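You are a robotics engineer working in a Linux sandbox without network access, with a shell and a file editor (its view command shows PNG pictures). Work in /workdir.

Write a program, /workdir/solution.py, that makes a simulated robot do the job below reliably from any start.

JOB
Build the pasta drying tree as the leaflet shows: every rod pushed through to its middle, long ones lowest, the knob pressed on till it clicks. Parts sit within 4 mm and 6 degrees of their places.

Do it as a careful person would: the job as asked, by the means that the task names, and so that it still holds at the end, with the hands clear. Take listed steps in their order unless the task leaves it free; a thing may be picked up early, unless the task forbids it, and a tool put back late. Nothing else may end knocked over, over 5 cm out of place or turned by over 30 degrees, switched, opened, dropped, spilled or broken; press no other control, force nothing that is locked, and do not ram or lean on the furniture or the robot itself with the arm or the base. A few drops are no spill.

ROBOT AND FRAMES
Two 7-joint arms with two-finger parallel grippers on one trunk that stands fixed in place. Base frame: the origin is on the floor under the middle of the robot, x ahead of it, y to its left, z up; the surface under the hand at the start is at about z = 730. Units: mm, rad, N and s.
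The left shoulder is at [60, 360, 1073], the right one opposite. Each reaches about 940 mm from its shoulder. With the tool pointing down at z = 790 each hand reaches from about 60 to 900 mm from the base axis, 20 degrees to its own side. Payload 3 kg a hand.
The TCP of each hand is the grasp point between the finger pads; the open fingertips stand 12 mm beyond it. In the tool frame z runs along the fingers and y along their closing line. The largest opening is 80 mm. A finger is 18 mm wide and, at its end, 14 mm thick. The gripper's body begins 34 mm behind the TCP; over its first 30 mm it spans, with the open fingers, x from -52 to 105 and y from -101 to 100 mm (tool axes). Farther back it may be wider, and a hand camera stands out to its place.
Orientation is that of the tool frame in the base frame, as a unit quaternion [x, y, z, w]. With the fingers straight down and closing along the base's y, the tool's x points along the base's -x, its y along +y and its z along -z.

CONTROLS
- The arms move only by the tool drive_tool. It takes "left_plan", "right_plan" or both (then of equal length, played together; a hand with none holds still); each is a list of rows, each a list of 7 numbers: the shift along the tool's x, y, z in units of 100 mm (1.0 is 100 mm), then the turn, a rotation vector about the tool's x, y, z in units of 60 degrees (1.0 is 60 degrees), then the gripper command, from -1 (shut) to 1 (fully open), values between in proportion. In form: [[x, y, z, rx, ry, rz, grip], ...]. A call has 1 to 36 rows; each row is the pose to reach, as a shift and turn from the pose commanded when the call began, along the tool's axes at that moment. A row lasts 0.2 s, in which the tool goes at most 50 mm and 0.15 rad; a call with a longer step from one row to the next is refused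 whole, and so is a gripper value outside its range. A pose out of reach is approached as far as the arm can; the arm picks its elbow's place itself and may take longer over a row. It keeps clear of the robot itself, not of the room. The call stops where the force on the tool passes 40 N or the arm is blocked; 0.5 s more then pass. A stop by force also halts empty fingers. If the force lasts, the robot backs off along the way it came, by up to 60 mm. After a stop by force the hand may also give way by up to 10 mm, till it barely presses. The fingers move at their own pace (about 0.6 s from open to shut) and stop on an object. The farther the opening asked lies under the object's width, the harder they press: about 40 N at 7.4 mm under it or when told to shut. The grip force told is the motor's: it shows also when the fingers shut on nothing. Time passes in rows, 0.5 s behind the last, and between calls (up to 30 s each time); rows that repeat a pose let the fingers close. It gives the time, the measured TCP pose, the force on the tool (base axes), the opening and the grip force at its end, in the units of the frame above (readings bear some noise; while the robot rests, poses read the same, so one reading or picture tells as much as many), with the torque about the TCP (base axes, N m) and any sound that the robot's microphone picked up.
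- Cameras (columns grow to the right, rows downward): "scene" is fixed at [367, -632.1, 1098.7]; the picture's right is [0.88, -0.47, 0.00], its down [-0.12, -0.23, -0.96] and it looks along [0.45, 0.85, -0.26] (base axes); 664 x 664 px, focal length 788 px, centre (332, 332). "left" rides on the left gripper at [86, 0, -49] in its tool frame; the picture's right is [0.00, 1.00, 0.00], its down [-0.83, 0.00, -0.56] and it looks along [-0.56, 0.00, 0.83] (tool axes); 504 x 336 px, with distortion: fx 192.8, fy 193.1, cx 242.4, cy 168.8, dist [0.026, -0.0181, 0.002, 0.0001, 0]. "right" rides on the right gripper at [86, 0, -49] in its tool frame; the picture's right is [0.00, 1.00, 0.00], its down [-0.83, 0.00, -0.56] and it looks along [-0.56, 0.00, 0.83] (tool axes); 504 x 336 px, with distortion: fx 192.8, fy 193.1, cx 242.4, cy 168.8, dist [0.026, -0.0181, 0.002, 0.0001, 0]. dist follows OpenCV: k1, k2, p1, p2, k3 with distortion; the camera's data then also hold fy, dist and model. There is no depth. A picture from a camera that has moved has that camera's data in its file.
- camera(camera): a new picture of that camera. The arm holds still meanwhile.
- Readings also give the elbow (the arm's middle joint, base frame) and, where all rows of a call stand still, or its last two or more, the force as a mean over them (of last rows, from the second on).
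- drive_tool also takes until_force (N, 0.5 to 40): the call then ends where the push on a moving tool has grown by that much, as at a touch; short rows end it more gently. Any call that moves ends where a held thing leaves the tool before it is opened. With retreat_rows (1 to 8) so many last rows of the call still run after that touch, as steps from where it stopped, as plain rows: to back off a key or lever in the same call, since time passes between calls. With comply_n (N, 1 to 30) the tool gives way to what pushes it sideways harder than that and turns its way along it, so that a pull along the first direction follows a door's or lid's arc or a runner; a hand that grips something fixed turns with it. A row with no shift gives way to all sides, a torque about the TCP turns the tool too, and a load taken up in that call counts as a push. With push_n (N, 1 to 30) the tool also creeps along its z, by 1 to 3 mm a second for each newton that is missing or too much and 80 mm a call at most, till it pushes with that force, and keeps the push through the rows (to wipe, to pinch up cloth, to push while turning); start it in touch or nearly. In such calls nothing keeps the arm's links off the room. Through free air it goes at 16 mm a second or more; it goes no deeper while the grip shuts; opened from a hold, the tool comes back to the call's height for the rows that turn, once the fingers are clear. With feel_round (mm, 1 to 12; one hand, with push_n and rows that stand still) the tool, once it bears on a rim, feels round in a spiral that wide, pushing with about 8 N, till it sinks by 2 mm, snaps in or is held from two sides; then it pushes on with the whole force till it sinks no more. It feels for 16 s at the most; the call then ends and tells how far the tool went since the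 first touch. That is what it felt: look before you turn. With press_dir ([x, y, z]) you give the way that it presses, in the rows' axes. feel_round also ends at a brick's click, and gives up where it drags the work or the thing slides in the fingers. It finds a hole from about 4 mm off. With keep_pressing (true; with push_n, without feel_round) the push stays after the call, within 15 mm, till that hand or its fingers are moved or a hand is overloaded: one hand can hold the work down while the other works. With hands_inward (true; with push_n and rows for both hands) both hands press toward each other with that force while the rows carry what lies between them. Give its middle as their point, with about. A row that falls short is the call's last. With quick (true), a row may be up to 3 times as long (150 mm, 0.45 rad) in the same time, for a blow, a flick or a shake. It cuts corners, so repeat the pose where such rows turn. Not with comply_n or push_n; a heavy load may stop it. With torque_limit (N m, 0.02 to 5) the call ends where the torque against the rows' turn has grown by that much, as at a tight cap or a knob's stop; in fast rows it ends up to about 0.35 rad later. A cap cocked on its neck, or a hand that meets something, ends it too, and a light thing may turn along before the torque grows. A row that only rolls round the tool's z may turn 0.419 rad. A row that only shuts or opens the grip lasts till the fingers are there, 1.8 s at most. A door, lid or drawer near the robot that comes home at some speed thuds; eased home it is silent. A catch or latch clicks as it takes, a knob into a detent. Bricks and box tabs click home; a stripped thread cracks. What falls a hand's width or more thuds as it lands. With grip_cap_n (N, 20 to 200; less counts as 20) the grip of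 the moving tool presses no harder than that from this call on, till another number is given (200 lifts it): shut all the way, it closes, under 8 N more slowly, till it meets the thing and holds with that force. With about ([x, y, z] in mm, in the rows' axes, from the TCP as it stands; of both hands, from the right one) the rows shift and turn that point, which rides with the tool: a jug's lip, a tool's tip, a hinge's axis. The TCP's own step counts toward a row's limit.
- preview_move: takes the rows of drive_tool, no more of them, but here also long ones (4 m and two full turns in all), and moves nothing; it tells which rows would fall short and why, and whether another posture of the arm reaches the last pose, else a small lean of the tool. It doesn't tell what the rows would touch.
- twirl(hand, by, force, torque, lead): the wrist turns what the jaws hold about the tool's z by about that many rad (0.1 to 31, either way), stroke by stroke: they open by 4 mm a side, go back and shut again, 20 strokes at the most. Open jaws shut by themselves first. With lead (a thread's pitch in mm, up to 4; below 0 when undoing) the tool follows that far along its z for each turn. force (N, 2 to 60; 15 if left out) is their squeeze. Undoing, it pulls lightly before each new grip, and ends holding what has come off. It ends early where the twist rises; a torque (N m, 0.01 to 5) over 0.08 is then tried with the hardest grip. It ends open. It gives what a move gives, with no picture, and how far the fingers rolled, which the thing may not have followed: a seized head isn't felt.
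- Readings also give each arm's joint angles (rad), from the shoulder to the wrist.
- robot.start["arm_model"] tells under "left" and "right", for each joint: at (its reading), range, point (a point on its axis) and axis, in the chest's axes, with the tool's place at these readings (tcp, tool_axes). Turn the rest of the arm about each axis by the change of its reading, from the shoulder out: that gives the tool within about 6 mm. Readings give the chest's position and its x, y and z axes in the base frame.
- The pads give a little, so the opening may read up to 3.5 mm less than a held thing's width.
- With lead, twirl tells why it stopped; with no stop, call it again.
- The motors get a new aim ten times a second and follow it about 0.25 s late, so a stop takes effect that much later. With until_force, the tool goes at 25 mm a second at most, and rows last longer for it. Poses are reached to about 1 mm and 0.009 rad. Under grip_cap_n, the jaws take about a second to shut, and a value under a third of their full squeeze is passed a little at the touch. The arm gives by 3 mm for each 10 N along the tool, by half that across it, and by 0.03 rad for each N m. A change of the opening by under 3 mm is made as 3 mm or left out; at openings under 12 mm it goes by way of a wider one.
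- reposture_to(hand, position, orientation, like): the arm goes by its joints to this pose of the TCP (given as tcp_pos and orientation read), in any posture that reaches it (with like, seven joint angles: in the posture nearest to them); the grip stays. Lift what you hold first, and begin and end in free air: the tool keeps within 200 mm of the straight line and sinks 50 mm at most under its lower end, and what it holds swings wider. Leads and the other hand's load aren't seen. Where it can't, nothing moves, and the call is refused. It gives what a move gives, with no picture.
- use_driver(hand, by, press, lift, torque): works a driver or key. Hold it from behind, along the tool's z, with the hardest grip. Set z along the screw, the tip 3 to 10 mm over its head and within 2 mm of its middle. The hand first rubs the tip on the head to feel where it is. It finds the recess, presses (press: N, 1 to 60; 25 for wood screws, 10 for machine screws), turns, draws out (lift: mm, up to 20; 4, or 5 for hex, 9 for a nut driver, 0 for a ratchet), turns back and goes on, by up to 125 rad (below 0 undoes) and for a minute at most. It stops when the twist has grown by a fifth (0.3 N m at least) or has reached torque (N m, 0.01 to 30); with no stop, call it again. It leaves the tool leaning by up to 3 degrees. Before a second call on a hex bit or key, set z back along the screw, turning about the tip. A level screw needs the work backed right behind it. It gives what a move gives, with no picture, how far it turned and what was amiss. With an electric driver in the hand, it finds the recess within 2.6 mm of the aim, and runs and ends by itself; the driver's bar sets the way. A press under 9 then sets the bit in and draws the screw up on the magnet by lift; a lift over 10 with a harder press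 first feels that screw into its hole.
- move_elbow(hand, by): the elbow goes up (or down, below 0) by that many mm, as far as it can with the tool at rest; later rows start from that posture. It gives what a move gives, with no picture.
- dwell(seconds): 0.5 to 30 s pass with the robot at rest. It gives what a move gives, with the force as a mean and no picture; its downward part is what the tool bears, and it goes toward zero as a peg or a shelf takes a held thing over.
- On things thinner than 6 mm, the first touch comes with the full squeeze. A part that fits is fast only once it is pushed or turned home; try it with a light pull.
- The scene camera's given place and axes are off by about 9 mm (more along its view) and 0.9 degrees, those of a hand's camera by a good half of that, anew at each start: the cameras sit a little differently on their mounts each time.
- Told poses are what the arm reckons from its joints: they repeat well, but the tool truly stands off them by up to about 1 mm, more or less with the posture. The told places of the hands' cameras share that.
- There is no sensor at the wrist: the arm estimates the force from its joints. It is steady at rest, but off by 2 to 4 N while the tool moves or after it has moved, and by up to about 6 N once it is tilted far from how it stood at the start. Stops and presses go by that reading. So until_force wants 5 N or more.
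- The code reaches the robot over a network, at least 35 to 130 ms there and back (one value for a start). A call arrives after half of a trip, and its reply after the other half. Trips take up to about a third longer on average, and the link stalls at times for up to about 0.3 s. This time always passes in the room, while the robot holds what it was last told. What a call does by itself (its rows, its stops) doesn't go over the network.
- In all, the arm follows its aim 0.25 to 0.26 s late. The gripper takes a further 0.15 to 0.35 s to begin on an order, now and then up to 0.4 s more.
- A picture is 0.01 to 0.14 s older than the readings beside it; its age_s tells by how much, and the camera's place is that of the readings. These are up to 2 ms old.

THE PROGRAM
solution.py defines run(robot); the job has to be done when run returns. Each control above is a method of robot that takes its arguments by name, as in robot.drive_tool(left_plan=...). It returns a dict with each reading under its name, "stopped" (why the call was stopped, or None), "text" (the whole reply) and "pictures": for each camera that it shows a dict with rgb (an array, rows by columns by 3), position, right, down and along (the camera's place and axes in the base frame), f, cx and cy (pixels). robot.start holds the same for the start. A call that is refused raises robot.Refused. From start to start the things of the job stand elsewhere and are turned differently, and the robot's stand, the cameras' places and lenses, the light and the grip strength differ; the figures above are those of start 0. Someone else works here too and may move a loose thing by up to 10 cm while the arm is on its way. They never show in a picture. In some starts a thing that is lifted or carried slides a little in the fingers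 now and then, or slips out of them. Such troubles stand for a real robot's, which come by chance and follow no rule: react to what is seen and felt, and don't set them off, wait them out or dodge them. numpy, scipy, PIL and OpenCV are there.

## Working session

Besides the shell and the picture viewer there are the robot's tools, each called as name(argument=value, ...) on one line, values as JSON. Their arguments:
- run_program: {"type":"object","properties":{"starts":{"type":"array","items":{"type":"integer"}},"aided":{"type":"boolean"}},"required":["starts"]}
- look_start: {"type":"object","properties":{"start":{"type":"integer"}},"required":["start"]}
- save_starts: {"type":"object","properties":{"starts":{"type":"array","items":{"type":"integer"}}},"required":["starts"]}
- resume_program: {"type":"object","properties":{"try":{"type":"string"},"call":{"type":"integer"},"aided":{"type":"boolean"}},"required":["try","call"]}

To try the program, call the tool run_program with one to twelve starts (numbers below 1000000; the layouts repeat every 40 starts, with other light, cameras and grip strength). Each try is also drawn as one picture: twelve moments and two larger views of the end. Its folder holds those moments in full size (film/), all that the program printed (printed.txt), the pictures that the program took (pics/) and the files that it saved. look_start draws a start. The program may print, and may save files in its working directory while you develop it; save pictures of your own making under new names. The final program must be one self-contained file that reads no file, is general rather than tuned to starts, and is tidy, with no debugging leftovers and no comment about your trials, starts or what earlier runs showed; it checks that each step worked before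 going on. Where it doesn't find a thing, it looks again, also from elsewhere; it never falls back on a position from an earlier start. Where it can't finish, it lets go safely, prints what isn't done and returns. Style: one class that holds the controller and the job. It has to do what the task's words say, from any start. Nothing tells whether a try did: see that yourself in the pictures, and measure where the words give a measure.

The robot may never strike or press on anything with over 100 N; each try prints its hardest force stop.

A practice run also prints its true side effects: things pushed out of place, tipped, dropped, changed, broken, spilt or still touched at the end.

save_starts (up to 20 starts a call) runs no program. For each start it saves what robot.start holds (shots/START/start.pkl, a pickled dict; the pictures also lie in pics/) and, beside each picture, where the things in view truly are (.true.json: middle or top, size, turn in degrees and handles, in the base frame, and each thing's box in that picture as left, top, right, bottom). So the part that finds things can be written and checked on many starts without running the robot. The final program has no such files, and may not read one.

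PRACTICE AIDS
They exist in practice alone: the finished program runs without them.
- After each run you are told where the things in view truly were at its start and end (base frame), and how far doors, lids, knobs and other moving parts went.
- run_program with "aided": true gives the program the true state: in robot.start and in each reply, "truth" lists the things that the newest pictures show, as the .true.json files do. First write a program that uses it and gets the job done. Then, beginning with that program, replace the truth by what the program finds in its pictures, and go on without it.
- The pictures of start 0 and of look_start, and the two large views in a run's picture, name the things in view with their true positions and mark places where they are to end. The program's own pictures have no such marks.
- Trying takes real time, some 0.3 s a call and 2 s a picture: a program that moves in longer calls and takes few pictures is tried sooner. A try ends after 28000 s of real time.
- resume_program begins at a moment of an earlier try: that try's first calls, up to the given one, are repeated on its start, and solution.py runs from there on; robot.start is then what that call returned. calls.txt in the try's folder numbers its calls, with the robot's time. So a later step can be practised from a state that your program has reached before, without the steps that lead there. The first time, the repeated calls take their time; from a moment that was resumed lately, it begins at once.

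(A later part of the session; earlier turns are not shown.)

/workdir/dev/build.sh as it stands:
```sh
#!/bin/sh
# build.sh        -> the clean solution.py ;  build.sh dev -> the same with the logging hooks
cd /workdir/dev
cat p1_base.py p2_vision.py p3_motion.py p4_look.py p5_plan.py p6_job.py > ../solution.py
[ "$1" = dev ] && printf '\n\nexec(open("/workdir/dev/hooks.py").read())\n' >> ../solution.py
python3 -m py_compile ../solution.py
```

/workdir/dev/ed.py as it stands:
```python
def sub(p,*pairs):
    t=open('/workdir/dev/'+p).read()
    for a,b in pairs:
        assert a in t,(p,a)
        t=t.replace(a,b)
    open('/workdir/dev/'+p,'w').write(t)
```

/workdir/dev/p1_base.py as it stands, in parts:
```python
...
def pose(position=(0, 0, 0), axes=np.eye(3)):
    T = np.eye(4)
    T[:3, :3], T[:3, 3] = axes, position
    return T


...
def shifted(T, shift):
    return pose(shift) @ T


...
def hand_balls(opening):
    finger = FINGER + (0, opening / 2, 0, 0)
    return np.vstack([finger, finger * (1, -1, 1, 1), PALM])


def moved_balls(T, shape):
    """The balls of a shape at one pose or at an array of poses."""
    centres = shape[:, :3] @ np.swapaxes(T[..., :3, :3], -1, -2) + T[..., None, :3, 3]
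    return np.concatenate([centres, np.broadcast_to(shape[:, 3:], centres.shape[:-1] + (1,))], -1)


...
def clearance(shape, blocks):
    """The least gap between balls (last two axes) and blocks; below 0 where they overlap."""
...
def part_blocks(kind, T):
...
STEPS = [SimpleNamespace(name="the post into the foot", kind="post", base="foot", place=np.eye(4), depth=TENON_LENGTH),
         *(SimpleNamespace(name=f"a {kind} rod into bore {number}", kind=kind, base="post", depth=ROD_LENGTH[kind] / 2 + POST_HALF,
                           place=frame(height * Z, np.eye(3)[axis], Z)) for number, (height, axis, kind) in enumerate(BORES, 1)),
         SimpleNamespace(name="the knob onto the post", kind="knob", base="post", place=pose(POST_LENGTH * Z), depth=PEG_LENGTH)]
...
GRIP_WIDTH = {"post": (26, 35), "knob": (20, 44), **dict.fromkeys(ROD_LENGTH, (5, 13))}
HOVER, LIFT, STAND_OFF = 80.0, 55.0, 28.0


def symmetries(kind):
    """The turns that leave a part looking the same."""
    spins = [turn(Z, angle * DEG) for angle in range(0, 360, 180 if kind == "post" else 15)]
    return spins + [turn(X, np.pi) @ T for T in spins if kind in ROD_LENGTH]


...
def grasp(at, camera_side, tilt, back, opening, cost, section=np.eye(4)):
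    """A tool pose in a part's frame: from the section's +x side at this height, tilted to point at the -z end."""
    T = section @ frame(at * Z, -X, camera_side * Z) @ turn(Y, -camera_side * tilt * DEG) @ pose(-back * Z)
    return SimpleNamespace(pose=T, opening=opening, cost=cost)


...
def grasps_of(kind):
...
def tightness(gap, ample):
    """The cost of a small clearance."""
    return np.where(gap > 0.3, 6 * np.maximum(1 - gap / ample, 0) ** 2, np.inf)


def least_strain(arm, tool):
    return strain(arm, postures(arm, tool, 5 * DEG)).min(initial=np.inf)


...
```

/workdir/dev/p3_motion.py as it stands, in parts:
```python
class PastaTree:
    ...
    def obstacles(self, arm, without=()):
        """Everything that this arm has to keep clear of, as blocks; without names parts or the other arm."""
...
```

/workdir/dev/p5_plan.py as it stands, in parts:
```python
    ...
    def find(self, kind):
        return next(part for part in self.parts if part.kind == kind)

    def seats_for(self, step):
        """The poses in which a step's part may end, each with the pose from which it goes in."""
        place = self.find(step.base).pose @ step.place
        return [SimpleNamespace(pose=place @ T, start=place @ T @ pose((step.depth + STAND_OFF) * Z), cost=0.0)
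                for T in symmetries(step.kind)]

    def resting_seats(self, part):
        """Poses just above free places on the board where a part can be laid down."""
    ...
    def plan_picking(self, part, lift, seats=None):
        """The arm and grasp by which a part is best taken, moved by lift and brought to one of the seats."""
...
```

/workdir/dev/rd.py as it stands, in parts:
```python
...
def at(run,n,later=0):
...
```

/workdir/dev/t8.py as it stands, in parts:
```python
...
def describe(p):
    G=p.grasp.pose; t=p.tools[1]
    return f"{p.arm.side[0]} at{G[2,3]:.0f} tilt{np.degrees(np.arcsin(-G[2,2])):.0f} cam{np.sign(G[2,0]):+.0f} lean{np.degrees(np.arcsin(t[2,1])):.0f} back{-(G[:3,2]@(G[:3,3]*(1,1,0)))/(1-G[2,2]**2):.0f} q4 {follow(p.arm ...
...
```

```bash
cd /workdir && cat dev/p5_plan.py dev/p6_job.py
```

```text
    # ------------------------------------------------------------ planning

    def find(self, kind):
        return next(part for part in self.parts if part.kind == kind)

    def seats_for(self, step):
        """The poses in which a step's part may end, each with the pose from which it goes in."""
        place = self.find(step.base).pose @ step.place
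        return [SimpleNamespace(pose=place @ T, start=place @ T @ pose((step.depth + STAND_OFF) * Z), cost=0.0)
                for T in symmetries(step.kind)]

    def resting_seats(self, part):
        """Poses just above free places on the board where a part can be laid down."""
        board, foot = self.find("board").pose, self.find("foot").pose
        things = [shape for other in self.parts if other is not part for shape in part_blocks(other.kind, self.place_of(other))][1:]
        if part.kind == "knob":
            things.append(block(foot, (0, 0, 0), (0, 0, 200), ROD_LENGTH["green"] / 2))
        middle, height = {"post": (POST_LENGTH / 2, POST_HALF), "knob": (KNOB_BALL, 15)}.get(part.kind, (0, ROD_RADIUS))
        seats = []
        for x, y, way in itertools.product(range(-110, 60, 40), range(-330, 331, 30), ring(8)):
            T = board @ frame((x, y, height + 12), way, Z) @ pose(-middle * Z)
            shape = moved_balls(T, part_balls(part.kind))
            if (abs(apply(inv(board), shape[:, :3])[:, :2]) < np.subtract(BOARD_HALF, 5)).all():
                cost = tightness(clearance(shape, things), 50) + x / 100 + 1.1 + self.random.random()
                cost += (part.kind == "knob") * 1.5 * (1 + way[0])
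                seats += [SimpleNamespace(pose=T @ turn(Z, roll * DEG), start=shifted(T @ turn(Z, roll * DEG), LIFT * Z), cost=cost)
                          for roll in range(0, 360, 90 if part.kind == "post" else 360)]
        return sorted(seats, key=lambda seat: seat.cost)[:48]

    def plan_placing(self, arm, grip, opening, seats, blocks):
        """The seat that suits this grip best, with the tool's poses and first posture, and its cost."""
        starts, ends = (np.array([getattr(seat, end) for seat in seats]) @ grip for end in ("start", "pose"))
        aways = ends @ pose(-HOVER * Z)
        sweep = np.r_[np.linspace(starts, ends, 5), np.linspace(ends, aways, 4)[1:]]
        gaps = clearance(moved_balls(sweep, hand_balls(opening)), blocks).min(0)

        def search(seat, tools):
            bound = max(least_strain(arm, tool) for tool in tools[:2])
            yield bound
            q, cost = self.posture_for(arm, tools, blocks)
            yield max(cost - bound, 0)
            return SimpleNamespace(seat=seat, tools=tools, q=q)

        return cheapest((seat.cost + tightness(gap - 3, 20), search(seat, tools))
                        for seat, gap, *tools in zip(seats, gaps, starts, ends, aways))

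    def plan_picking(self, part, lift, seats=None):
        """The arm and grasp by which a part is best taken, moved by lift and brought to one of the seats."""
        blocks = self.obstacles(self.arms["left"], (part, self.arms["right"]))
        own = part_blocks(part.kind, part.pose)
        grasps = grasps_of(part.kind)
        upright = part.pose if part.kind == "post" else frame(part.pose[:3, 3], part.pose[:3, 2], Z + 0.01 * X)

        @functools.cache
        def placing_cost(side, k):
            return self.plan_placing(self.arms[side], grasps[k].pose, grasps[k].opening, seats, blocks)[1] if seats else 0

        def search(arm, k, T):
            tool = T @ grasps[k].pose
            tools = [tool @ pose(-HOVER * Z), tool, shifted(tool, lift)]
            bound = least_strain(arm, tool)
            yield bound
            shape = moved_balls(np.linspace(tool, [tools[0], tools[2]], 4), hand_balls(grasps[k].opening))
            fingers, palm = np.split(shape[:, 0], [2 * len(FINGER)], 1)
            yield tightness(min(clearance(shape, blocks).min(), clearance(fingers, own).min() + 6), 10)
            yield tightness(clearance(palm, own).min() - 3, 12)
            yield placing_cost(arm.side, k)
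            q, cost = self.posture_for(arm, tools, blocks)
            yield max(cost - bound, 0)
            return SimpleNamespace(arm=arm, part=part, turned=T, grasp=grasps[k], tools=tools, q=q)

        searches = []
        for T in upright @ symmetries(part.kind):
            for k, option in enumerate(grasps):
                closing, pointing = T[2, :3] @ option.pose[:3, 1:3]
                if abs(closing) < 0.72 and pointing < 0.1:
                    searches += [(option.cost + 5 * closing ** 2, search(arm, k, T)) for arm in self.arms.values()]
        return cheapest(searches)

    # ------------------------------------------------------------ handling parts

    def holds(self, arm, kind):
        low, high = GRIP_WIDTH[kind]
        return low < arm.width < high

    def take(self, plan):
        """Grasps a part as planned, following it with the hand's camera on the way down."""
        arm, part, grip = plan.arm, plan.part, plan.grasp.pose
        part.pose = plan.turned
        self.set_jaws(arm, plan.grasp.opening)
        self.approach(arm, plan)
        for back in (HOVER / 2, 0):
            views = self.look(arm.side, self.other(arm).side, "scene")
            score = max(refit(views, part, RESTING, self.parts, other_poses(part)), support(views[:1], part, self.parts)[0])
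            distance, angle = apart(part.pose @ grip, plan.tools[1])
            if score < SEEN[part.kind] or distance > 12 or angle > 0.25:
                raise Setback(f"the {part.kind} part has been moved")
            goal = part.pose @ grip @ pose(-back * Z)
            if not self.line(arm, goal, 10, until_force=12) and apart(arm.tool, goal)[0] > 5:
                raise Setback(f"the hand did not get down to the {part.kind} part")
        self.set_jaws(arm, 0)
        if not self.holds(arm, part.kind):
            raise Setback(f"the fingers missed the {part.kind} part")
        part.pose, part.hand, arm.held, arm.origin, arm.tries = inv(grip), arm, part, arm.aim, 0

    def lift(self, arm):
        """Lifts what the hand has grasped and sees how it sits in the fingers."""
        part, planned = arm.held, arm.held.pose
        if not self.line(arm, shifted(arm.aim, LIFT * Z), 12) or not self.holds(arm, part.kind):
            raise Setback(f"the {part.kind} part did not come up")
        if refit(self.look(*CAMERAS), part, FREE, self.parts, other_poses(part)) < FOUND[part.kind]:
            part.pose = planned

    def let_go(self, arm):
        if arm.held is not None:
            arm.held.pose = self.place_of(arm.held)
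            arm.held.hand = arm.held = None
        self.set_jaws(arm, max(arm.width + 18, arm.opening, 28))
        self.withdraw(arm)

    def plan_held(self, arm, seats):
        return self.plan_placing(arm, inv(arm.held.pose), arm.width + 18, seats, self.obstacles(arm, [self.other(arm)]))[0]

    def lay_down(self, arm, seats=None):
        """Lays the held part on one of the seats; else where it came from or on a free place of the board."""
        origin = arm.origin @ arm.held.pose
        back = SimpleNamespace(pose=shifted(origin, 12 * Z), start=shifted(origin, LIFT * Z), cost=0.0)
        plan = self.plan_held(arm, seats or [back, *self.resting_seats(arm.held)])
        if plan is None:
            raise Setback(f"there is no place to lay the {arm.held.kind} part down")
        self.approach(arm, plan)
        self.line(arm, shifted(plan.tools[1], -15 * Z), 10, until_force=6)
        self.let_go(arm)

    def move_over(self, part):
        """Lays a part where it can be grasped better."""
        seats = self.resting_seats(part)
        plan, _ = self.plan_picking(part, LIFT * Z, seats)
        if plan is None:
            raise Setback(f"no hand can get at the {part.kind} part")
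        self.take(plan)
        self.lift(plan.arm)
        self.lay_down(plan.arm, seats)
        refit(self.look(*CAMERAS), part, FREE, self.parts, other_poses(part))

    def align(self, step, arm, seat):
        """Steers the held part to just before its hole, in line with it. Gives how far out it then is."""
        part, out = arm.held, step.depth + 6
        for trial in range(6):
            now = self.measure(step, part, trial == 0)
            goal = self.find(step.base).pose @ seat @ pose(out * Z)
            if step.kind in ROUND:
                goal = frame(goal[:3, 3], goal[:3, 2], now[:3, 0])
            lead = pose(-Z * (step.depth - POST_HALF if step.kind in ROD_LENGTH else TENON_LENGTH * (step.kind == "post")))
            miss = step_of(inv(goal @ lead) @ now @ lead)
            slack = 0.5 + 0.3 * trial
            aside, askew = np.linalg.norm(miss[:2]), np.linalg.norm(miss[3:]) / (4 if step.kind == "knob" else 1)
            if aside < slack and askew < slack * DEG and abs(miss[2]) < 3:
                return out + miss[2]
            tool = goal @ inv(now) @ arm.aim
            path = self.sweep(arm, arm.q, [tool, shifted(tool, -out * goal[:3, 2])])
            if path is None or self.room(arm, path, hand_balls(arm.width), self.obstacles(arm, [self.other(arm)])).min() < 0:
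                raise Setback(f"the {part.kind} part has turned too far in the fingers")
            if not self.line(arm, tool, 8, until_force=10):
                raise Setback(f"the hand stopped on its way to the {step.base}")
        raise Setback(f"the {part.kind} part does not come into line")

    def slide(self, step, arm, axis, out, goal):
        """Slides the held part along the axis from so far out to the goal. Gives where it then is."""
        base = self.find(step.base)
        self.line(arm, shifted(arm.aim, (goal - out) * axis), 6, until_force=7 if step.kind in ROD_LENGTH else 12)
        if not self.holds(arm, step.kind):
            raise Setback(f"the {step.kind} part has slipped out")
        now = self.measure(step, arm.held)
        return (now[:3, 3] - (base.pose @ step.place)[:3, 3]) @ axis

    def enter(self, step, arm):
        """Brings the held part to its hole and a little way into it. Gives the way out and how far out it is."""
        plan = self.plan_held(arm, self.seats_for(step))
        if plan is None:
            self.lay_down(arm)
            raise Setback(f"the {step.kind} part can't be put in with this grasp")
        base = self.find(step.base)
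        seat = inv(base.pose) @ plan.seat.pose
        self.approach(arm, plan)
        for trial in range(3):
            self.watch(step, arm, trial > 0)
            out = self.align(step, arm, seat)
            axis, clear = (base.pose @ seat)[:3, 2], arm.aim
            try:
                out = self.slide(step, arm, axis, out, step.depth - 8)
                if step.depth - 4.5 < out < step.depth - 2:  # The post gives within its play before a rod slides.
                    out = self.slide(step, arm, axis, out, out - 6)
                if out < step.depth - 4.5:
                    return axis, out
            except Setback:
                self.line(arm, shifted(clear, 10 * axis), 6)
                raise
            self.line(arm, shifted(clear, 10 * axis), 6)
        raise Setback(f"the {step.kind} part does not go into its hole")

    def push_home(self, step, arm, axis, out):
        """Pushes a part that has entered its hole to its place, and the knob on till it clicks."""
        if step.kind == "knob":
            self.line(arm, shifted(arm.aim, -out * axis), 3)
            for _ in range(7):
                if self.clicked or arm.force @ axis > 28 or not self.line(arm, shifted(arm.aim, -3 * axis), 3):
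                    break
            self.line(arm, shifted(arm.aim, max((arm.tool - arm.aim)[:3, 3] @ axis - 2, 0) * axis), 5)
            return
        beyond, halts = 2.0 * (step.kind == "post"), 0
        while abs(out) > 0.8 and halts < 3:
            goal = np.sign(out) * max(abs(out) - 50, -beyond)
            before, out = out, self.slide(step, arm, axis, out, goal)
            halts += abs(out - goal) > 4 or abs(before) < 4

    def press_knob(self, knob):
        """Presses on the knob's tip with shut fingers."""
        tip = apply(knob.pose, KNOB_OUTLINE[-1, 0] * Z)
        seats = [SimpleNamespace(pose=T, start=shifted(T, 30 * Z), cost=lean / 0.2)
                 for way, lean in itertools.product(ring(8), (0, 0.2, 0.4)) for T in [frame(tip, -Z, way) @ turn(Y, lean)]]
        options = [(self.plan_placing(arm, pose(-12 * Z), 0, seats, self.obstacles(arm, (knob, self.other(arm)))), arm)
                   for arm in self.arms.values()]
        (plan, _), arm = min(options, key=lambda option: option[0][1])
        if plan is None:
            raise Setback("no hand can press on the knob")
        self.set_jaws(arm, 0)
        self.approach(arm, plan)
        self.line(arm, shifted(plan.tools[1], -25 * Z), 3, until_force=34)
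        self.clicked |= arm.force[2] > 30
        self.line(arm, shifted(arm.aim, 50 * Z), 10)

    # ------------------------------------------------------------ the job

    def part_in(self, step):
        """The resting part that is in this step's hole, and how far it stands out."""
        for base, part in itertools.product(self.parts, repeat=2):
            if (base.kind, part.kind) == (step.base, step.kind) and base.hand is None and part.hand is None:
                out, aside, angle = misfit(step, base.pose, part.pose)
                if abs(out) < step.depth - 2 and aside < 4 and angle < (14 if step.kind == "knob" else 6) * DEG:
                    return part, out
        return None, np.inf

    def is_done(self, step):
        return abs(self.part_in(step)[1]) < 2.8 and (self.clicked or step.kind != "knob")

    def fetch(self, step):
        """Lifts a loose part for a step in a grasp that suits its place. Gives the arm."""
        for arm in self.arms.values():
            if arm.held is not None and arm.held.kind == step.kind and arm.tries < 2:
                arm.tries += 1
                return arm
            if arm.held is not None:
                self.lay_down(arm)
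        used = [self.part_in(other)[0] for other in STEPS]
        loose = [part for part in self.parts if part.kind == step.kind and not among(part, used)]
        if not loose:
            raise Setback(f"the {step.kind} part is not to be seen")
        for _ in range(3):
            plan, _ = min((self.plan_picking(part, LIFT * Z, self.seats_for(step)) for part in loose), key=lambda option: option[1])
            if plan is not None:
                self.take(plan)
                self.lift(plan.arm)
                return plan.arm
            self.move_over(loose[0])
        raise Setback(f"the {step.kind} part can't be grasped")

    def knob_is_free(self, knob):
        """Whether a hand will still get at the knob with ease once the post and the rods are in."""
        resting, foot = self.parts, self.find("foot").pose
        self.parts = [part for part in resting if part.kind not in ("post", *ROD_LENGTH)]
        self.parts += [new_part(step.kind, foot @ step.place) for step in STEPS[:-1]]
        cost = self.plan_picking(knob, LIFT * Z, self.seats_for(STEPS[-1]))[1]
        self.parts = resting
        return cost < 6.5

    def free_knob(self):
        """Moves the knob aside, twice at the most, if the tree would be in its way."""
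        knob = next((part for part in self.parts if part.kind == "knob"), None)
        if knob and not self.part_in(STEPS[-1])[0] and all(arm.held is None for arm in self.arms.values()):
            while self.knob_moves < 2 and not self.knob_is_free(knob):
                self.knob_moves += 1
                self.move_over(knob)

    def do(self, step):
        """Does one step, or mends it where the part is in its hole but not home."""
        part, out = self.part_in(step)
        if part is None:
            self.clicked &= step.kind != "knob"
            arm = self.fetch(step)
            axis, out = self.enter(step, arm)
        elif step.kind == "knob":
            return self.press_knob(part)
        else:
            axis = (self.find(step.base).pose @ step.place)[:3, 2]
            plan, _ = self.plan_picking(part, -out * axis)
            if plan is None:
                raise Setback(f"no hand can get at the {step.kind} part")
            arm = plan.arm
            self.take(plan)
        held = arm.held
        try:
            if part is not None:
                self.watch(step, arm)
            self.push_home(step, arm, axis, out)
        finally:
            self.let_go(arm)
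        self.measure(step, held)

    def recover(self):
        """After a setback: an empty hand opens and draws back."""
        for arm in self.arms.values():
            self.set_jaws(arm, arm.opening)
            if arm.held is None or not self.holds(arm, arm.held.kind):
                self.let_go(arm)

    def run(self):
        best, stalls = -1, 0
        for attempt in range(20):
            try:
                self.survey(attempt)
                if all(map(self.is_done, STEPS)):
                    break
                if not self.is_done(STEPS[1]):
                    self.free_knob()
                for step in STEPS:
                    for _ in range(3):
                        if not self.is_done(step):
                            self.do(step)
                    if not self.is_done(step):
                        raise Setback(f"{step.name} did not work")
            except Setback as setback:
                print(f"Setback: {setback}; looking again.")
                self.recover()
            done = sum(map(self.is_done, STEPS))
            best, stalls = max(best, done), (stalls + 1) * (done <= best)
            if stalls == 5:
                break
        self.finish()

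    def finish(self):
        """Lays down what is still held, takes the hands clear and tells what is not done."""
        for arm in self.arms.values():
            try:
                if arm.held is not None:
                    self.lay_down(arm)
                self.park(arm)
            except Setback as setback:
                print(f"While clearing the hands: {setback}.")
        undone = [step.name for step in STEPS if not self.is_done(step)]
        print("Not done: " + "; ".join(undone) if undone else "The drying tree is built.")


def run(robot):
    PastaTree(robot).run()
```

```bash
cd /workdir && cat dev/hooks.py dev/t20.py dev/t8.py dev/t18.py dev/rd.py dev/lg.sh dev/ed.py; ls runs | tail -20
```

```text
import pickle,time,traceback,sys
_log=open('log.txt','w'); _S=[None]; _dump=[]
np.set_printoptions(precision=1,suppress=True,linewidth=200)
def note(*a):
    s=_S[0]; print(f"{s.reply.get('clock',0):6.1f}" if s and hasattr(s,'reply') else '',*a,file=_log,flush=True)
def _wrap(name,after=None,before=None):
    f=getattr(PastaTree,name)
    def g(s,*a,**k):
        if before: before(s,*a,**k)
        t=time.process_time(); r=f(s,*a,**k); s._dt=time.process_time()-t
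        if after: after(s,r,*a,**k)
        return r
    setattr(PastaTree,name,g)
def _state(s): return dict(parts=[(p.kind,p.pose,p.hand and p.hand.side) for p in s.parts],cams={k:(c.pose,c.gain) for k,c in s.cameras.items()},arms={k:(a.tool,a.q,a.width,a.opening,a.aim) for k,a in s.arms.items()})
def _views(s,pictures): s._n=len(_dump); _dump.append((pictures,_state(s)))
_wrap('views_of',before=_views)
def _look(s,r,*n): s._v=r
_wrap('look',_look)
_refit=refit
def refit(views,part,leeway,scenery,starts=()):
    b=part.pose; r=_refit(views,part,leeway,scenery,starts); d=step_of(inv(b)@part.pose)
    if len(views)<5 or r<.36 or np.linalg.norm(d[:3])>3: note(f' refit#{_S[0]._n} {part.kind} {"held" if part.hand else ""} s={r:.2f} n={support(views,part,scenery)[1]} moved',d[:3],d[3:]/DEG)
    return r
def _meas(s,r,step,part,search=False):
    base=s.find(step.base); o,a,g=misfit(step,base.pose,r); v=s._v
    lead=step.depth-POST_HALF if step.kind in ROD_LENGTH else TENON_LENGTH*(step.kind=='post')
    L=inv(base.pose@step.place)@r; tip=apply(L,-lead*Z)
    note(f' meas#{s._n} out={o:.1f} tip',tip[:2],f'ang={g/DEG:.2f} s',*(f'{support([w],t,s.parts)[0]:.2f}/{support([w],t,s.parts)[1]}' for t in (part,base) for w in v),'base',(base.pose@step.place)[:3,3],'F',part.hand.force if part.hand else '')
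_wrap('measure',_meas)
def _drv(s,r,arm,tools,**k):
    h=re.findall('heard:.*',s.reply['text'])
    if not r or h: note(' drive',arm.side,r,str(s.reply['stopped'])[:90],h,'F',arm.force,'left %.1f'%apart(arm.tool,tools[-1])[0],'w',arm.width,[l for l in s.reply['text'].split('\n') if 'reach' in l][:1])
_wrap('drive',_drv)
def _pp(s,r,part,lift,seats=None):
    p=r[0]
    if p is None: note(f'plan {part.kind} NONE {s._dt:.0f}s'); return
    G=p.grasp.pose; note(f"plan {part.kind} {p.arm.side} at{G[2,3]:.0f} tilt{np.degrees(np.arcsin(-G[2,2])):.0f} cam{np.sign(G[2,0]):+.0f} lean{np.degrees(np.arcsin(p.tools[1][2,1])):.0f} op{p.grasp.opening:.0f} c{r[1]:.1f} {s._dt:.0f}s at",p.tools[1][:3,3])
_wrap('plan_picking',_pp)
_wrap('take',lambda s,r,p:note(' took w',p.arm.width,'err',(p.arm.tool-p.tools[1])[:3,3]))
_wrap('do',before=lambda s,st:note('DO',st.name))
_wrap('lay_down',before=lambda s,*a:note('LAY DOWN'))
_wrap('press_knob',lambda s,r,k:note('pressed',s.clicked))
_wrap('watch',lambda s,r,st,a,*x:note(f' watch {s._dt:.0f}s cam',(s.other(a).aim@MOUNT)[:3,3],'holder z',a.aim[:3,2]))
_wrap('survey',lambda s,r,a:note(f'SURVEY {s._dt:.0f}s',[(p.kind,*apply(p.pose,Z*{'post':99,'knob':20.5}.get(p.kind,0)).round().astype(int).tolist()) for p in s.parts[1:]],[round(float(s.part_in(st)[1]),1) for st in STEPS]))
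_wrap('recover',before=lambda s:note('SETBACK',sys.exc_info()[1],[f.name for f in traceback.extract_tb(sys.exc_info()[2]) if f.name!='g'][1:]))
def run(robot):
    s=_S[0]=PastaTree(robot)
    exec(open('/workdir/dev/extra.py').read(),globals(),{'s':s})
    try: s.run()
    finally: pickle.dump((robot.start,_dump),open('dump.pkl','wb'))
from rd import *
for n in (8,15,22):
    s,V=at('024_start40',n); k=s.find('post'); print(k.pose[:3].T, s.find('leaflet').pose[:3,3], s.parts[0].pose[:3,3])
    p,c=s.plan_picking(k,LIFT*Z); print(p and (p.arm.side,p.tools[1]),c)
    if p:
        rs=s.resting_seats(k); print(len(rs),s.plan_placing(p.arm,p.grasp.pose,p.grasp.opening,rs,s.obstacles(p.arm,(k,s.other(p.arm))))[1])
blocks=s.obstacles(s.arms['left'],(k,s.arms['right'])); own=part_blocks('post',k.pose); arm=s.arms['left']; rows=[]
for T in k.pose@symmetries('post'):
    for g in grasps_of('post'):
        tool=T@g.pose
        if abs(tool[2,1])<.72 and tool[2,2]<.1 and least_strain(arm,tool)<np.inf:
            sh=moved_balls(np.linspace(tool,[tool@pose(-HOVER*Z),shifted(tool,LIFT*Z)],4),hand_balls(g.opening)); gs=[clearance(sh,[b]).min() for b in blocks]
            rows.append((min(gs),np.argmin(gs),clearance(sh[:,0],own).min(),g.pose[2,3],np.degrees(np.arcsin(-g.pose[2,2])),g.pose[2,0],np.degrees(np.arcsin(tool[2,1])),g.opening,least_strain(arm,tool),least_strain(arm,shifted(tool,LIFT*Z)),least_strain(arm,tool@pose(-HOVER*Z))))
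rows=np.array(rows); print(len(rows)); print('gap which own at tilt cam lean open strain');print(rows[np.argsort(-rows[:,0])][:12])
import sys,pickle,time,glob; sys.path.insert(0,'/workdir/dev')
exec(''.join(open(f'/workdir/dev/{f}.py').read() for f in ('p1_base','p2_vision','p3_motion','p4_look','p5_plan')))
from devtruth import truth_of
np.set_printoptions(precision=2,suppress=True,linewidth=200)
def world(i):
    start=pickle.load(open(f'/workdir/shots/{i}/start.pkl','rb'))
    s=PastaTree(SimpleNamespace(start=start)); d=glob.glob(f'/workdir/runs/01[78]_start{40+i}')
    if d: s.parts=[new_part(k,T) for k,T in pickle.load(open(d[0]+'/survey.pkl','rb'))[2]]; return s
    th=truth_of(i); P={}
    for t in th:
        c=np.array(t['centre'],float); y=t['yaw']*DEG; n=t['name']
        if n=='marble foot': F=pose(c+15*Z)@turn(Z,y+np.pi/2); s.parts=[new_part('board',F@pose((0,-10,-30))),new_part('foot',F),new_part('leaflet',F@pose((225,-50,-42)))]+s.parts
        if n=='drying tree post': s.parts.append(new_part('post',frame(c,[np.sin(y),-np.cos(y),0],Z)@pose((0,0,-99)) if t['tilt']>45 else pose(c-99*Z)@turn(Z,y)))
        if n=='top knob': s.parts.append(new_part('knob',frame(c,[np.cos(y),np.sin(y),-.085],Z)@pose((0,0,-20.5))))
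        if 'rod' in n: s.parts.append(new_part({'l':'green','m':'yellow','s':'red'}[n[0]],frame(c,[np.cos(y),np.sin(y),0],Z)))
    return s
def describe(p):
    G=p.grasp.pose; t=p.tools[1]
    return f"{p.arm.side[0]} at{G[2,3]:.0f} tilt{np.degrees(np.arcsin(-G[2,2])):.0f} cam{np.sign(G[2,0]):+.0f} lean{np.degrees(np.arcsin(t[2,1])):.0f} back{-(G[:3,2]@(G[:3,3]*(1,1,0)))/(1-G[2,2]**2):.0f} q4 {follow(p.arm,p.q,PastaTree.straight(*p.tools[:2]))[-1][3]:.2f}"
if __name__=='__main__':
  which=[int(x) for x in sys.argv[2].split(',')]
  for i in eval(sys.argv[1]):
    s=world(i); used=[]; out=[]
    for n,step in enumerate(STEPS):
        c=[p for p in s.parts if p.kind==step.kind and not among(p,used)]
        if not c: out.append('missing'); break
        part=c[0]; used.append(part)
        if n in which:
            t=time.time(); seats=s.seats_for(step); plan,cost=s.plan_picking(part,LIFT*Z,seats)
            if plan is None or cost>9:
                t1=time.time()-t; rs=s.resting_seats(part); t2=time.time()-t; p2,c2=s.plan_picking(part,LIFT*Z,rs)
                out.append(f'{n}: RELOC {p2 and describe(p2)} c{c2:.1f} {t1:.0f}/{t2:.0f}/{time.time()-t:.0f}s')
            if plan is None: pass
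            else:
                pl,c2=s.plan_placing(plan.arm,plan.grasp.pose,plan.grasp.opening,seats,s.obstacles(plan.arm,(part,s.other(plan.arm))))
                z=pl.tools[1][:3,2]
                out.append(f'{n}: {describe(plan)} >az{np.degrees(np.arctan2(z[1],z[0])):.0f} dn{np.degrees(np.arcsin(-z[2])):.0f} c{cost:.1f}/{c2:.1f} {time.time()-t:.0f}s')
        part.pose=s.find(step.base).pose@step.place
    print(i,' | '.join(out),flush=True)
from rd import *
from t8 import world,describe
import t8
for i in eval(sys.argv[1]):
    w=world(i); s=PastaTree(w.robot); s.parts=w.parts
    k=[p for p in s.parts if p.kind=='knob']; 
    if not k: print(i,'no knob'); continue
    k=k[0]; t=time.time(); log=[]
    f=s.plan_picking
    def g(*a):
        r=f(*a); log.append(r); return r
    s.plan_picking=g
    free=s.knob_is_free(k); txt=f'{i} c{log[-1][1]:.1f} {log[-1][0] and describe(log[-1][0])} {time.time()-t:.0f}s'
    if not free:
        p,c=f(k,LIFT*Z,s.resting_seats(k)); txt+=f' RELOC c{c:.1f} {p and describe(p)} skew{p and np.degrees(np.arcsin(p.grasp.pose[2,1])):.0f} {time.time()-t:.0f}s'
    post=[p for p in s.parts if p.kind=='post']
    if post: t=time.time(); p,c=f(post[0],LIFT*Z,s.seats_for(STEPS[0])); txt+=f' | post c{c:.1f} {p and describe(p)} {time.time()-t:.0f}s'
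    print(txt,flush=True)
"""Offline access to a run's dump: s,views = at(run,index[,state_index])"""
import sys,pickle,time,glob,functools as _f; sys.path.insert(0,'/workdir/dev')
exec(''.join(open(f'/workdir/dev/{f}.py').read() for f in ('p1_base','p2_vision','p3_motion','p4_look','p5_plan','p6_job')))
_v=open('/workdir/dev/vis.py').read(); exec(_v[_v.index('def overlay'):])
np.set_printoptions(precision=2,suppress=True,linewidth=200)
@_f.lru_cache(2)
def load(run): return pickle.load(open(glob.glob(f'/workdir/runs/{run}*/dump.pkl')[0],'rb'))
def at(run,n,later=0):
    start,dump=load(run); s=PastaTree(SimpleNamespace(start=start)); pics,st=dump[n]; st2=dump[min(n+later,len(dump)-1)][1]
    for k,(T,g) in st2['cams'].items(): s.cameras[k].pose=T; s.cameras[k].gain=g
    for k,a in s.arms.items(): a.tool,a.q,a.width,a.opening,a.aim=st['arms'][k]
    for k,T,h in st2['parts']:
        p=new_part(k,T); s.parts.append(p)
        if h: p.hand=s.arms[h]; p.hand.held=p
    if s.parts: s.near_edge=s.parts[0].pose[0,3]-200
    return s,s.views_of(pics)
if __name__=='__main__':
    # rd.py run later n n n ... -> dev/v/m.png
    ims=[]
    for n in sys.argv[3:]:
        s,V=at(sys.argv[1],int(n),int(sys.argv[2]))
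        for v in V:
            im=overlay(v,[p for p in s.parts if p.kind not in('board','leaflet')],2,scenery=s.parts,screens=True); cv2.putText(im,n,(5,25),0,.9,(255,255,0),2); ims.append(im)
    sheet('m',ims,2,(780,520))
#!/bin/sh
# lg.sh run_start : the notable lines of a log
grep -E "SETBACK|refit.*s=0.[01]|drive|pressed|LAY|plan (post|knob)|NONE|REFUSED" /workdir/runs/$1/log.txt | cut -c1-${2:-150} | uniq -f1 | head -${3:-30}
def sub(p,*pairs):
    t=open('/workdir/dev/'+p).read()
    for a,b in pairs:
        assert a in t,(p,a)
        t=t.replace(a,b)
    open('/workdir/dev/'+p,'w').write(t)
018_start43
018_start44
018_start45
018_start46
018_start47
018_start48
018_start49
018_start50
018_start51
018_start52
019_start76
020_start76
021_start76
022_start76
023_start43
023_start44
023_start54
024_start40
024_start43
024_start54
```

```bash
cd /workdir && dev/build.sh dev && cd dev && time python3 t20.py
```

```text
[[ -1.    -0.04  -0.02]
 [  0.02  -0.    -1.  ]
 [  0.04  -1.     0.  ]
 [930.66 375.62 746.62]] [994.57  85.53 730.01] [758.64 186.61 741.88]
None inf
[[ -1.    -0.03  -0.02]
 [  0.02  -0.    -1.  ]
 [  0.03  -1.     0.  ]
 [930.39 374.89 746.89]] [994.18  85.53 730.  ] [758.58 186.09 741.98]
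None inf
[[ -1.    -0.04  -0.02]
 [  0.02  -0.    -1.  ]
 [  0.04  -1.     0.  ]
 [930.46 375.4  746.78]] [994.36  85.79 730.  ] [758.57 186.48 741.99]
None inf
46
gap which own at tilt cam lean open strain
[[  0.17   1.     2.67  18.    -0.     1.   -27.    41.8    3.15   1.12   0.03]
 [  0.17   1.     2.67  18.    -0.    -1.    27.    41.8    3.15   1.12   0.03]
 [  0.13   1.     2.62  18.    -0.    -1.    24.    40.79   6.48   1.8    0.05]
 [  0.13   1.     2.62  18.    -0.     1.   -24.    40.79   6.48   1.8    0.06]
 [ -0.29   1.     1.77  22.49  15.    -0.97  27.    41.8    7.37   1.82   0.09]
 [ -0.29   1.     1.77  22.49  15.     0.97 -27.    41.8    8.28   2.48   0.38]
 [ -0.29   1.     2.67  40.    -0.    -1.    27.    41.8    3.48   1.22   0.03]
 [ -0.29   1.     2.67  40.    -0.     1.   -27.    41.8    3.54   1.24   0.04]
 [ -0.49   1.     2.67  40.    -0.     1.   -27.    43.02   3.98   1.34   0.05]
 [ -0.49   1.     2.67  40.    -0.    -1.    27.    43.02   3.91   1.32   0.04]
 [ -0.5    1.     1.77  13.51 -15.    -0.97  27.    41.8    4.17   1.4    0.07]
 [ -0.5    1.     1.77  13.51 -15.     0.97 -27.    41.8    4.17   1.4    0.07]]
real	0m7.681s
user	0m7.442s
sys	0m0.073s
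```

View /workdir/start0/pics/000_scene.png

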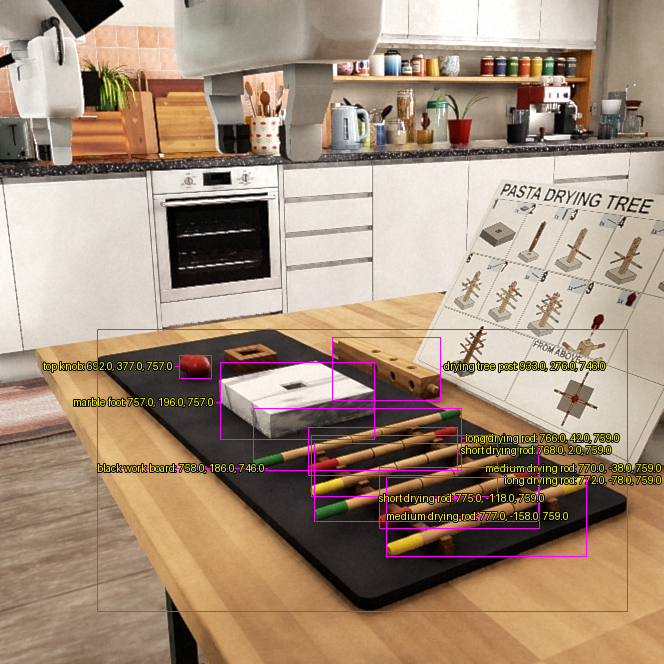

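```bash
cd /workdir/dev
python3 - <<'E'
from ed import sub
sub('p5_plan.py',("yield tightness(min(clearance(shape, blocks).min(), clearance(fingers, own).min() + 6), 10)",
"yield tightness(min(clearance(shape, blocks).min() + GRAZE, clearance(fingers, own).min() + 7), 11)"))
sub('p1_base.py',("HOVER, LIFT, STAND_OFF = 80.0, 55.0, 28.0","HOVER, LIFT, STAND_OFF = 80.0, 55.0, 28.0\nGRAZE = 1.3  # Where nothing else works, a finger may brush by so much what lies next to a part."))
E
cat > t20.py <<'E'
from rd import *
from t8 import describe
for n in (8,15,22):
    s,V=at('024_start40',n); k=s.find('post')
    for seats in (s.seats_for(STEPS[0]),s.resting_seats(k)):
        t=time.time(); p,c=s.plan_picking(k,LIFT*Z,seats); print(p and describe(p),p and p.grasp.opening,c,time.time()-t)
blocks=s.obstacles(s.arms['left'],(k,s.arms['right'])); own=part_blocks('post',k.pose); arm=s.arms['left']; rows=[]
for T in k.pose@symmetries('post'):
    for g in grasps_of('post'):
        tool=T@g.pose
        if abs(tool[2,1])<.72 and tool[2,2]<.1 and least_strain(arm,tool)<np.inf:
            sh=moved_balls(np.linspace(tool,[tool@pose(-HOVER*Z),shifted(tool,LIFT*Z)],4),hand_balls(g.opening)); gs=[clearance(sh,[b]).min() for b in blocks]
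            rows.append((min(gs),np.argmin(gs),clearance(sh[:,0],own).min(),g.pose[2,3],np.degrees(np.arcsin(-g.pose[2,2])),g.pose[2,0],np.degrees(np.arcsin(tool[2,1])),g.opening,least_strain(arm,tool),g.cost))
rows=np.array(rows); rows=rows[rows[:,6]>0]; print(len(rows)); print('gap which own at tilt cam lean open strain');print(rows[np.argsort(-rows[:,3])][:14])
E
python3 t20.py
```

```text
l at62 tilt-0 cam+1 lean-27 back15 q4 0.60 43.0232626247028 22.94320656502479 2.407317638397217
l at62 tilt-0 cam+1 lean-27 back15 q4 0.60 43.0232626247028 21.34725547606998 2.2519304752349854
l at62 tilt-0 cam+1 lean-27 back15 q4 0.61 43.0232626247028 22.933042653099722 1.9730255603790283
l at40 tilt-0 cam+1 lean-27 back15 q4 0.67 43.0232626247028 21.23749815851245 2.769355535507202
l at62 tilt-0 cam+1 lean-27 back15 q4 0.61 43.0232626247028 22.86235914279589 2.1212801933288574
l at62 tilt-0 cam+1 lean-27 back15 q4 0.61 43.0232626247028 21.266601983104394 2.294398546218872
23
gap which own at tilt cam lean open strain
[[ -2.09   5.     2.67  84.    -0.    -1.    27.    41.8    5.63  11.29]
 [ -1.88   1.     1.77  79.51 -15.    -0.97  27.    41.8    5.31  11.71]
 [ -0.76   1.     2.67  62.    -0.    -1.    27.    41.8    4.09  11.98]
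 [ -0.71   1.     2.67  62.    -0.    -1.    27.    43.02   4.69   8.65]
 [ -3.82   1.     2.67  62.    -0.    -1.    27.    44.73   6.27   7.48]
 [ -2.44   1.     1.81  58.15 -15.    -0.97  27.    43.02   5.28   9.07]
 [ -1.42   1.     1.77  57.51 -15.    -0.97  27.    41.8    4.52  12.41]
 [ -0.29   1.     2.67  40.    -0.    -1.    27.    41.8    3.48  13.16]
 [ -3.36   1.     2.67  40.    -0.    -1.    27.    44.73   4.7    8.66]
 [ -3.28   1.     2.67  40.    -0.    -1.    27.    46.68   6.77   8.16]
 [ -0.49   1.     2.67  40.    -0.    -1.    27.    43.02   3.91   9.82]
 [ -3.03   1.     1.86  37.06 -15.    -0.97  27.    44.73   6.18   9.08]
 [ -2.07   1.     1.81  36.15 -15.    -0.97  27.    43.02   4.75  10.25]
 [ -0.96   1.     1.77  35.51 -15.    -0.97  27.    41.8    4.18  13.58]]
```

```bash
cd /workdir && dev/build.sh dev
```

```text
(no output)
```

run_program(starts=[40,54], aided=true)

```text
start 40: the program ran to its end; ended at 435 s after 233 calls; force stops 0; side effects: none; picture: runs/025_start40/film.png
truly, at the start (base frame, mm): marble foot middle [757.0, 196.0, 757.0], turned -87.0 degrees; drying tree post middle [933.0, 276.0, 746.0], turned 157.0 degrees; long drying rod middle [772.0, -78.0, 759.0], turned 3.0 degrees; long drying rod middle [766.0, 42.0, 759.0], turned 3.0 degrees; medium drying rod middle [777.0, -158.0, 759.0], turned 3.0 degrees; medium drying rod middle [770.0, -38.0, 759.0], turned 3.0 degrees; short drying rod middle [768.0, 2.0, 759.0], turned 3.0 degrees; short drying rod middle [775.0, -118.0, 759.0], turned 3.0 degrees; top knob middle [692.0, 377.0, 757.0], turned 6.0 degrees; black work board middle [758.0, 186.0, 746.0], turned -87.0 degrees
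truly, at the end (base frame, mm): marble foot middle [757.0, 196.0, 757.0], turned -87.0 degrees; drying tree post middle [933.0, 276.0, 746.0], turned 157.0 degrees; long drying rod middle [772.0, -78.0, 759.0], turned 3.0 degrees; long drying rod middle [766.0, 42.0, 759.0], turned 3.0 degrees; medium drying rod middle [777.0, -158.0, 759.0], turned 3.0 degrees; medium drying rod middle [770.0, -38.0, 759.0], turned 3.0 degrees; short drying rod middle [768.0, 2.0, 759.0], turned 3.0 degrees; short drying rod middle [775.0, -118.0, 759.0], turned 3.0 degrees; top knob middle [692.0, 377.0, 757.0], turned 6.0 degrees
Setback: the hand did not get down to the post part; looking again.
Setback: the hand did not get down to the post part; looking again.
Setback: the hand did not get down to the post part; looking again.
Setback: the hand did not get down to the post part; looking again.
Setback: the hand did not get down to the post part; looking again.
Setback: the hand did not get down to the post part; looking again.
Not done: the post into the foot; a green rod into bore 1; a green rod into bore 2; a yellow rod into bore 3; a yellow rod into bore 4; a red rod into bore 5; a red rod into bore 6; the knob onto the post

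start 54: the program ran to its end; ended at 748 s after 616 calls; force stops 0; side effects: none; picture: runs/025_start54/film.png
truly, at the start (base frame, mm): marble foot middle [785.0, 130.0, 757.0], turned -85.0 degrees; drying tree post middle [891.0, 196.0, 758.0], turned 174.0 degrees; long drying rod middle [808.0, -144.0, 759.0], turned 5.0 degrees; long drying rod middle [798.0, -24.0, 759.0], turned 5.0 degrees; medium drying rod middle [815.0, -223.0, 759.0], turned 5.0 degrees; medium drying rod middle [805.0, -104.0, 759.0], turned 5.0 degrees; short drying rod middle [802.0, -64.0, 759.0], turned 5.0 degrees; short drying rod middle [812.0, -183.0, 759.0], turned 5.0 degrees; top knob middle [680.0, 133.0, 757.0], turned -41.0 degrees
truly, at the end (base frame, mm): marble foot middle [785.0, 130.0, 757.0], turned -85.0 degrees; drying tree post middle [786.0, 131.0, 871.0], turned 95.0 degrees; long drying rod middle [786.0, 130.0, 851.0], turned 95.0 degrees; long drying rod middle [786.0, 131.0, 873.0], turned 5.0 degrees; medium drying rod middle [785.0, 131.0, 895.0], turned 95.0 degrees; medium drying rod middle [784.0, 131.0, 917.0], turned 5.0 degrees; short drying rod middle [785.0, 131.0, 961.0], turned 5.0 degrees; short drying rod middle [785.0, 132.0, 939.0], turned 95.0 degrees; top knob middle [786.0, 131.0, 1003.0], turned 131.0 degrees
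Setback: the knob part has been moved; looking again.
Setback: the knob part has turned too far in the fingers; looking again.
REFUSED it found no way there; nothing moved
Setback: the knob part can't be put in with this grasp; looking again.
The drying tree is built.
```

```bash
cd /workdir && head -20 runs/025_start40/log.txt | cut -c1-260; echo; dev/lg.sh 025_start54 170 40; grep -n "knob" runs/025_start54/log.txt | tail -30 | cut -c1-200
```

```text
  32.4 SURVEY 18s [('foot', 758, 197, 772), ('leaflet', 994, 85, 730), ('post', 934, 277, 747), ('green', 767, 42, 759), ('green', 773, -78, 759), ('yellow', 778, -158, 759), ('yellow', 771, -38, 759), ('red', 776, -118, 759), ('red', 769, 2, 759), ('knob', 69
  32.4 plan knob left at26 tilt-0 cam-1 lean-0 op49 c2.9 1s at [695.7 372.5 761.2]
  32.4 DO the post into the foot
  32.4 plan post left at62 tilt-0 cam+1 lean-27 op43 c22.9 2s at [928.7 313.6 761.3]
  62.2  refit#8 post  s=0.39 n=546 moved [-1.3 -0.   1.5] [-0.3 -0.2  0.1]
  65.1  refit#9 post  s=0.38 n=522 moved [-0.6  0.   1. ] [-0.3  0.2  0. ]
  67.9  drive left False stopped in row 4 (left hand): the force on the tool changed by as much as was asked; the c [] F [ 0.9 -0.3  0.7] left 9.0 w 43.0 []
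  67.9 SETBACK the hand did not get down to the post part ['do', 'fetch', 'take']
 111.5 SURVEY 12s [('foot', 758, 197, 772), ('leaflet', 995, 85, 730), ('post', 934, 276, 747), ('green', 767, 42, 760), ('green', 773, -78, 759), ('yellow', 778, -158, 759), ('yellow', 771, -38, 760), ('red', 776, -118, 759), ('red', 769, 2, 760), ('knob', 69
 111.5 plan knob left at26 tilt-0 cam-1 lean-0 op49 c3.4 1s at [695.9 372.1 761.4]
 111.5 DO the post into the foot
 111.5 plan post left at62 tilt-0 cam+1 lean-27 op43 c22.9 2s at [928.4 313.  761.6]
 128.7  refit#17 post  s=0.38 n=563 moved [-1.2 -0.   1.1] [-0.2 -0.2  0.1]
 131.4  refit#18 post  s=0.37 n=534 moved [-0.4  0.4  1.5] [-0.2  0.1  0.1]
 134.2  drive left False stopped in row 4 (left hand): the force on the tool changed by as much as was asked; the c [] F [0.2 0.1 1.3] left 7.4 w 43.0 []
 134.2 SETBACK the hand did not get down to the post part ['do', 'fetch', 'take']
 180.8  refit#25 post  s=0.44 n=1082 moved [ 1.8 -0.7 -2.9] [ 0.4  0.1 -0.3]
 180.8 SURVEY 13s [('foot', 758, 197, 772), ('leaflet', 994, 86, 730), ('post', 934, 276, 747), ('green', 767, 42, 760), ('green', 773, -78, 759), ('yellow', 778, -157, 758), ('yellow', 771, -37, 760), ('red', 776, -117, 759), ('red', 769, 2, 760), ('knob', 69
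 180.8 plan knob left at26 tilt-0 cam-1 lean-0 op49 c3.3 1s at [695.8 372.3 761.2]
 180.8 DO the post into the foot

  31.8 plan knob NONE 12s
  31.8 plan knob left at26 tilt-0 cam+1 lean-2 op53 c6.6 4s at [684.4 129.6 761. ]
  68.9  refit#9 knob  s=0.01 n=79 moved [0.1 0.2 1.6] [0.1 0.  0. ]
  68.9 SETBACK the knob part has been moved ['free_knob', 'move_over', 'take']
 116.7  refit#16 knob  s=0.02 n=202 moved [-2.5 -1.2  4.5] [ 0.3 -2.9 -0. ]
 116.7 plan knob NONE 12s
 116.7 plan knob left at20 tilt-0 cam-1 lean-4 op59 c8.1 7s at [702.9  77.1 763.9]
 158.0 LAY DOWN
 166.4  drive left False stopped in row 7 (left hand): the force on the tool changed by as much as was asked; the c [] F [ 0.2 -0.5  0.2] left 4.1 w 40.5 []
 169.5 plan post left at151 tilt-15 cam+1 lean21 op42 c12.2 4s at [894.5 248.8 771.8]
 485.0 plan knob left at26 tilt10 cam+1 lean0 op49 c1.1 1s at [664.  302.1 761.3]
 512.5 SETBACK the knob part has turned too far in the fingers ['do', 'enter', 'align']
 562.0 LAY DOWN
 575.9  drive left False stopped in row 6 (left hand): the force on the tool changed by as much as was asked; the c [] F [ 0.1 -0.4 -0.5] left 2.3 w 29.2 []
 579.1 SETBACK the knob part can't be put in with this grasp ['do', 'enter']
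 622.9 plan knob left at27 tilt10 cam+1 lean-0 op49 c3.2 1s at [664.4 308.1 761. ]
 667.4  drive left False stopped in row 3 (left hand): the force on the tool changed by as much as was asked; the c [] F [-1.6  0.3 -2.9] left 8.9 w 29.0 []
 684.2  drive left True None ['heard: snap'] F [-3.6 -0.2 15.2] left 10.6 w 29.2 []
5:  68.9  refit#9 knob  s=0.01 n=79 moved [0.1 0.2 1.6] [0.1 0.  0. ]
6:  68.9 SETBACK the knob part has been moved ['free_knob', 'move_over', 'take']
7: 116.7  refit#16 knob  s=0.02 n=202 moved [-2.5 -1.2  4.5] [ 0.3 -2.9 -0. ]
8: 116.7 SURVEY 12s [('foot', 785, 131, 772), ('leaflet', 1006, 106, 730), ('post', 892, 196, 759), ('green', 798, -24, 760), ('green', 808, -144, 760), ('yellow', 804, -104, 760), ('yellow', 814, -22
9: 116.7 plan knob NONE 12s
10: 116.7 plan knob left at20 tilt-0 cam-1 lean-4 op59 c8.1 7s at [702.9  77.1 763.9]
11: 149.7  refit#17 knob  s=0.27 n=95 moved [ 0.2 -1.1 -0.8] [3.  0.1 0. ]
12: 152.4  refit#18 knob  s=0.28 n=87 moved [ 0.1  0.  -0. ] [0.2 0.1 0. ]
14: 158.0  refit#19 knob held s=0.51 n=75 moved [ 1.5  1.9 -0. ] [2.4 2.2 0. ]
17: 169.5  refit#20 knob  s=0.29 n=106 moved [-2.9 10.8 -2.8] [-0.9 11.2  0. ]
129: 485.0 DO the knob onto the post
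130: 485.0 plan knob left at26 tilt10 cam+1 lean0 op49 c1.1 1s at [664.  302.1 761.3]
131: 490.4  refit#94 knob  s=0.38 n=104 moved [ 0.2 -1.4 -2.2] [-10.5   0.2  -0. ]
132: 493.1  refit#95 knob  s=0.38 n=90 moved [-0.  -0.5 -0.4] [-0.8  0.  -0. ]
134: 499.2  refit#96 knob held s=0.38 n=49 moved [-13.2  -3.7   5.7] [-7.5 30.3  1.3]
136: 512.5  refit#97 knob held s=0.36 n=70 moved [-2.2 -2.9 46. ] [ -0.7 168.2  13.5]
138: 512.5 SETBACK the knob part has turned too far in the fingers ['do', 'enter', 'align']
139: 562.0 SURVEY 11s [('foot', 785, 131, 772), ('leaflet', 1006, 105, 730), ('post', 785, 131, 872), ('green', 786, 131, 873), ('green', 786, 131, 852), ('yellow', 784, 132, 917), ('yellow', 785, 131
140: 562.0 DO the knob onto the post
143: 579.1 SETBACK the knob part can't be put in with this grasp ['do', 'enter']
144: 622.9  refit#111 knob  s=0.29 n=179 moved [-19.8   1.3  35.9] [-156.6   -6.5  -87. ]
145: 622.9 SURVEY 11s [('foot', 786, 131, 772), ('leaflet', 1006, 106, 730), ('post', 786, 131, 872), ('green', 786, 131, 874), ('green', 786, 131, 851), ('yellow', 784, 132, 918), ('yellow', 785, 131
146: 622.9 DO the knob onto the post
147: 622.9 plan knob left at27 tilt10 cam+1 lean-0 op49 c3.2 1s at [664.4 308.1 761. ]
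148: 638.7  refit#112 knob  s=0.28 n=89 moved [-0.   0.  -0.1] [-0.2  0.  -0. ]
149: 641.4  refit#113 knob  s=0.26 n=79 moved [ 0.2  0.2 -0.3] [-0.1  0.1 -0. ]
151: 647.4  refit#114 knob held s=0.28 n=43 moved [-0.9 -2.2 -2.9] [-5.2  1.6 -0.1]
153: 659.3  refit#115 knob held s=0.44 n=68 moved [-12.2  -2.4   8. ] [-3.4 33.3  2.7]
160: 676.4  refit#119 knob held s=0.41 n=94 moved [-1.   5.1  1.1] [8.7 2.5 0.2]
166: 732.6 SURVEY 12s [('foot', 786, 131, 772), ('leaflet', 1005, 106, 730), ('post', 785, 130, 872), ('green', 785, 132, 874), ('green', 786, 131, 852), ('yellow', 784, 132, 918), ('yellow', 785, 132
```

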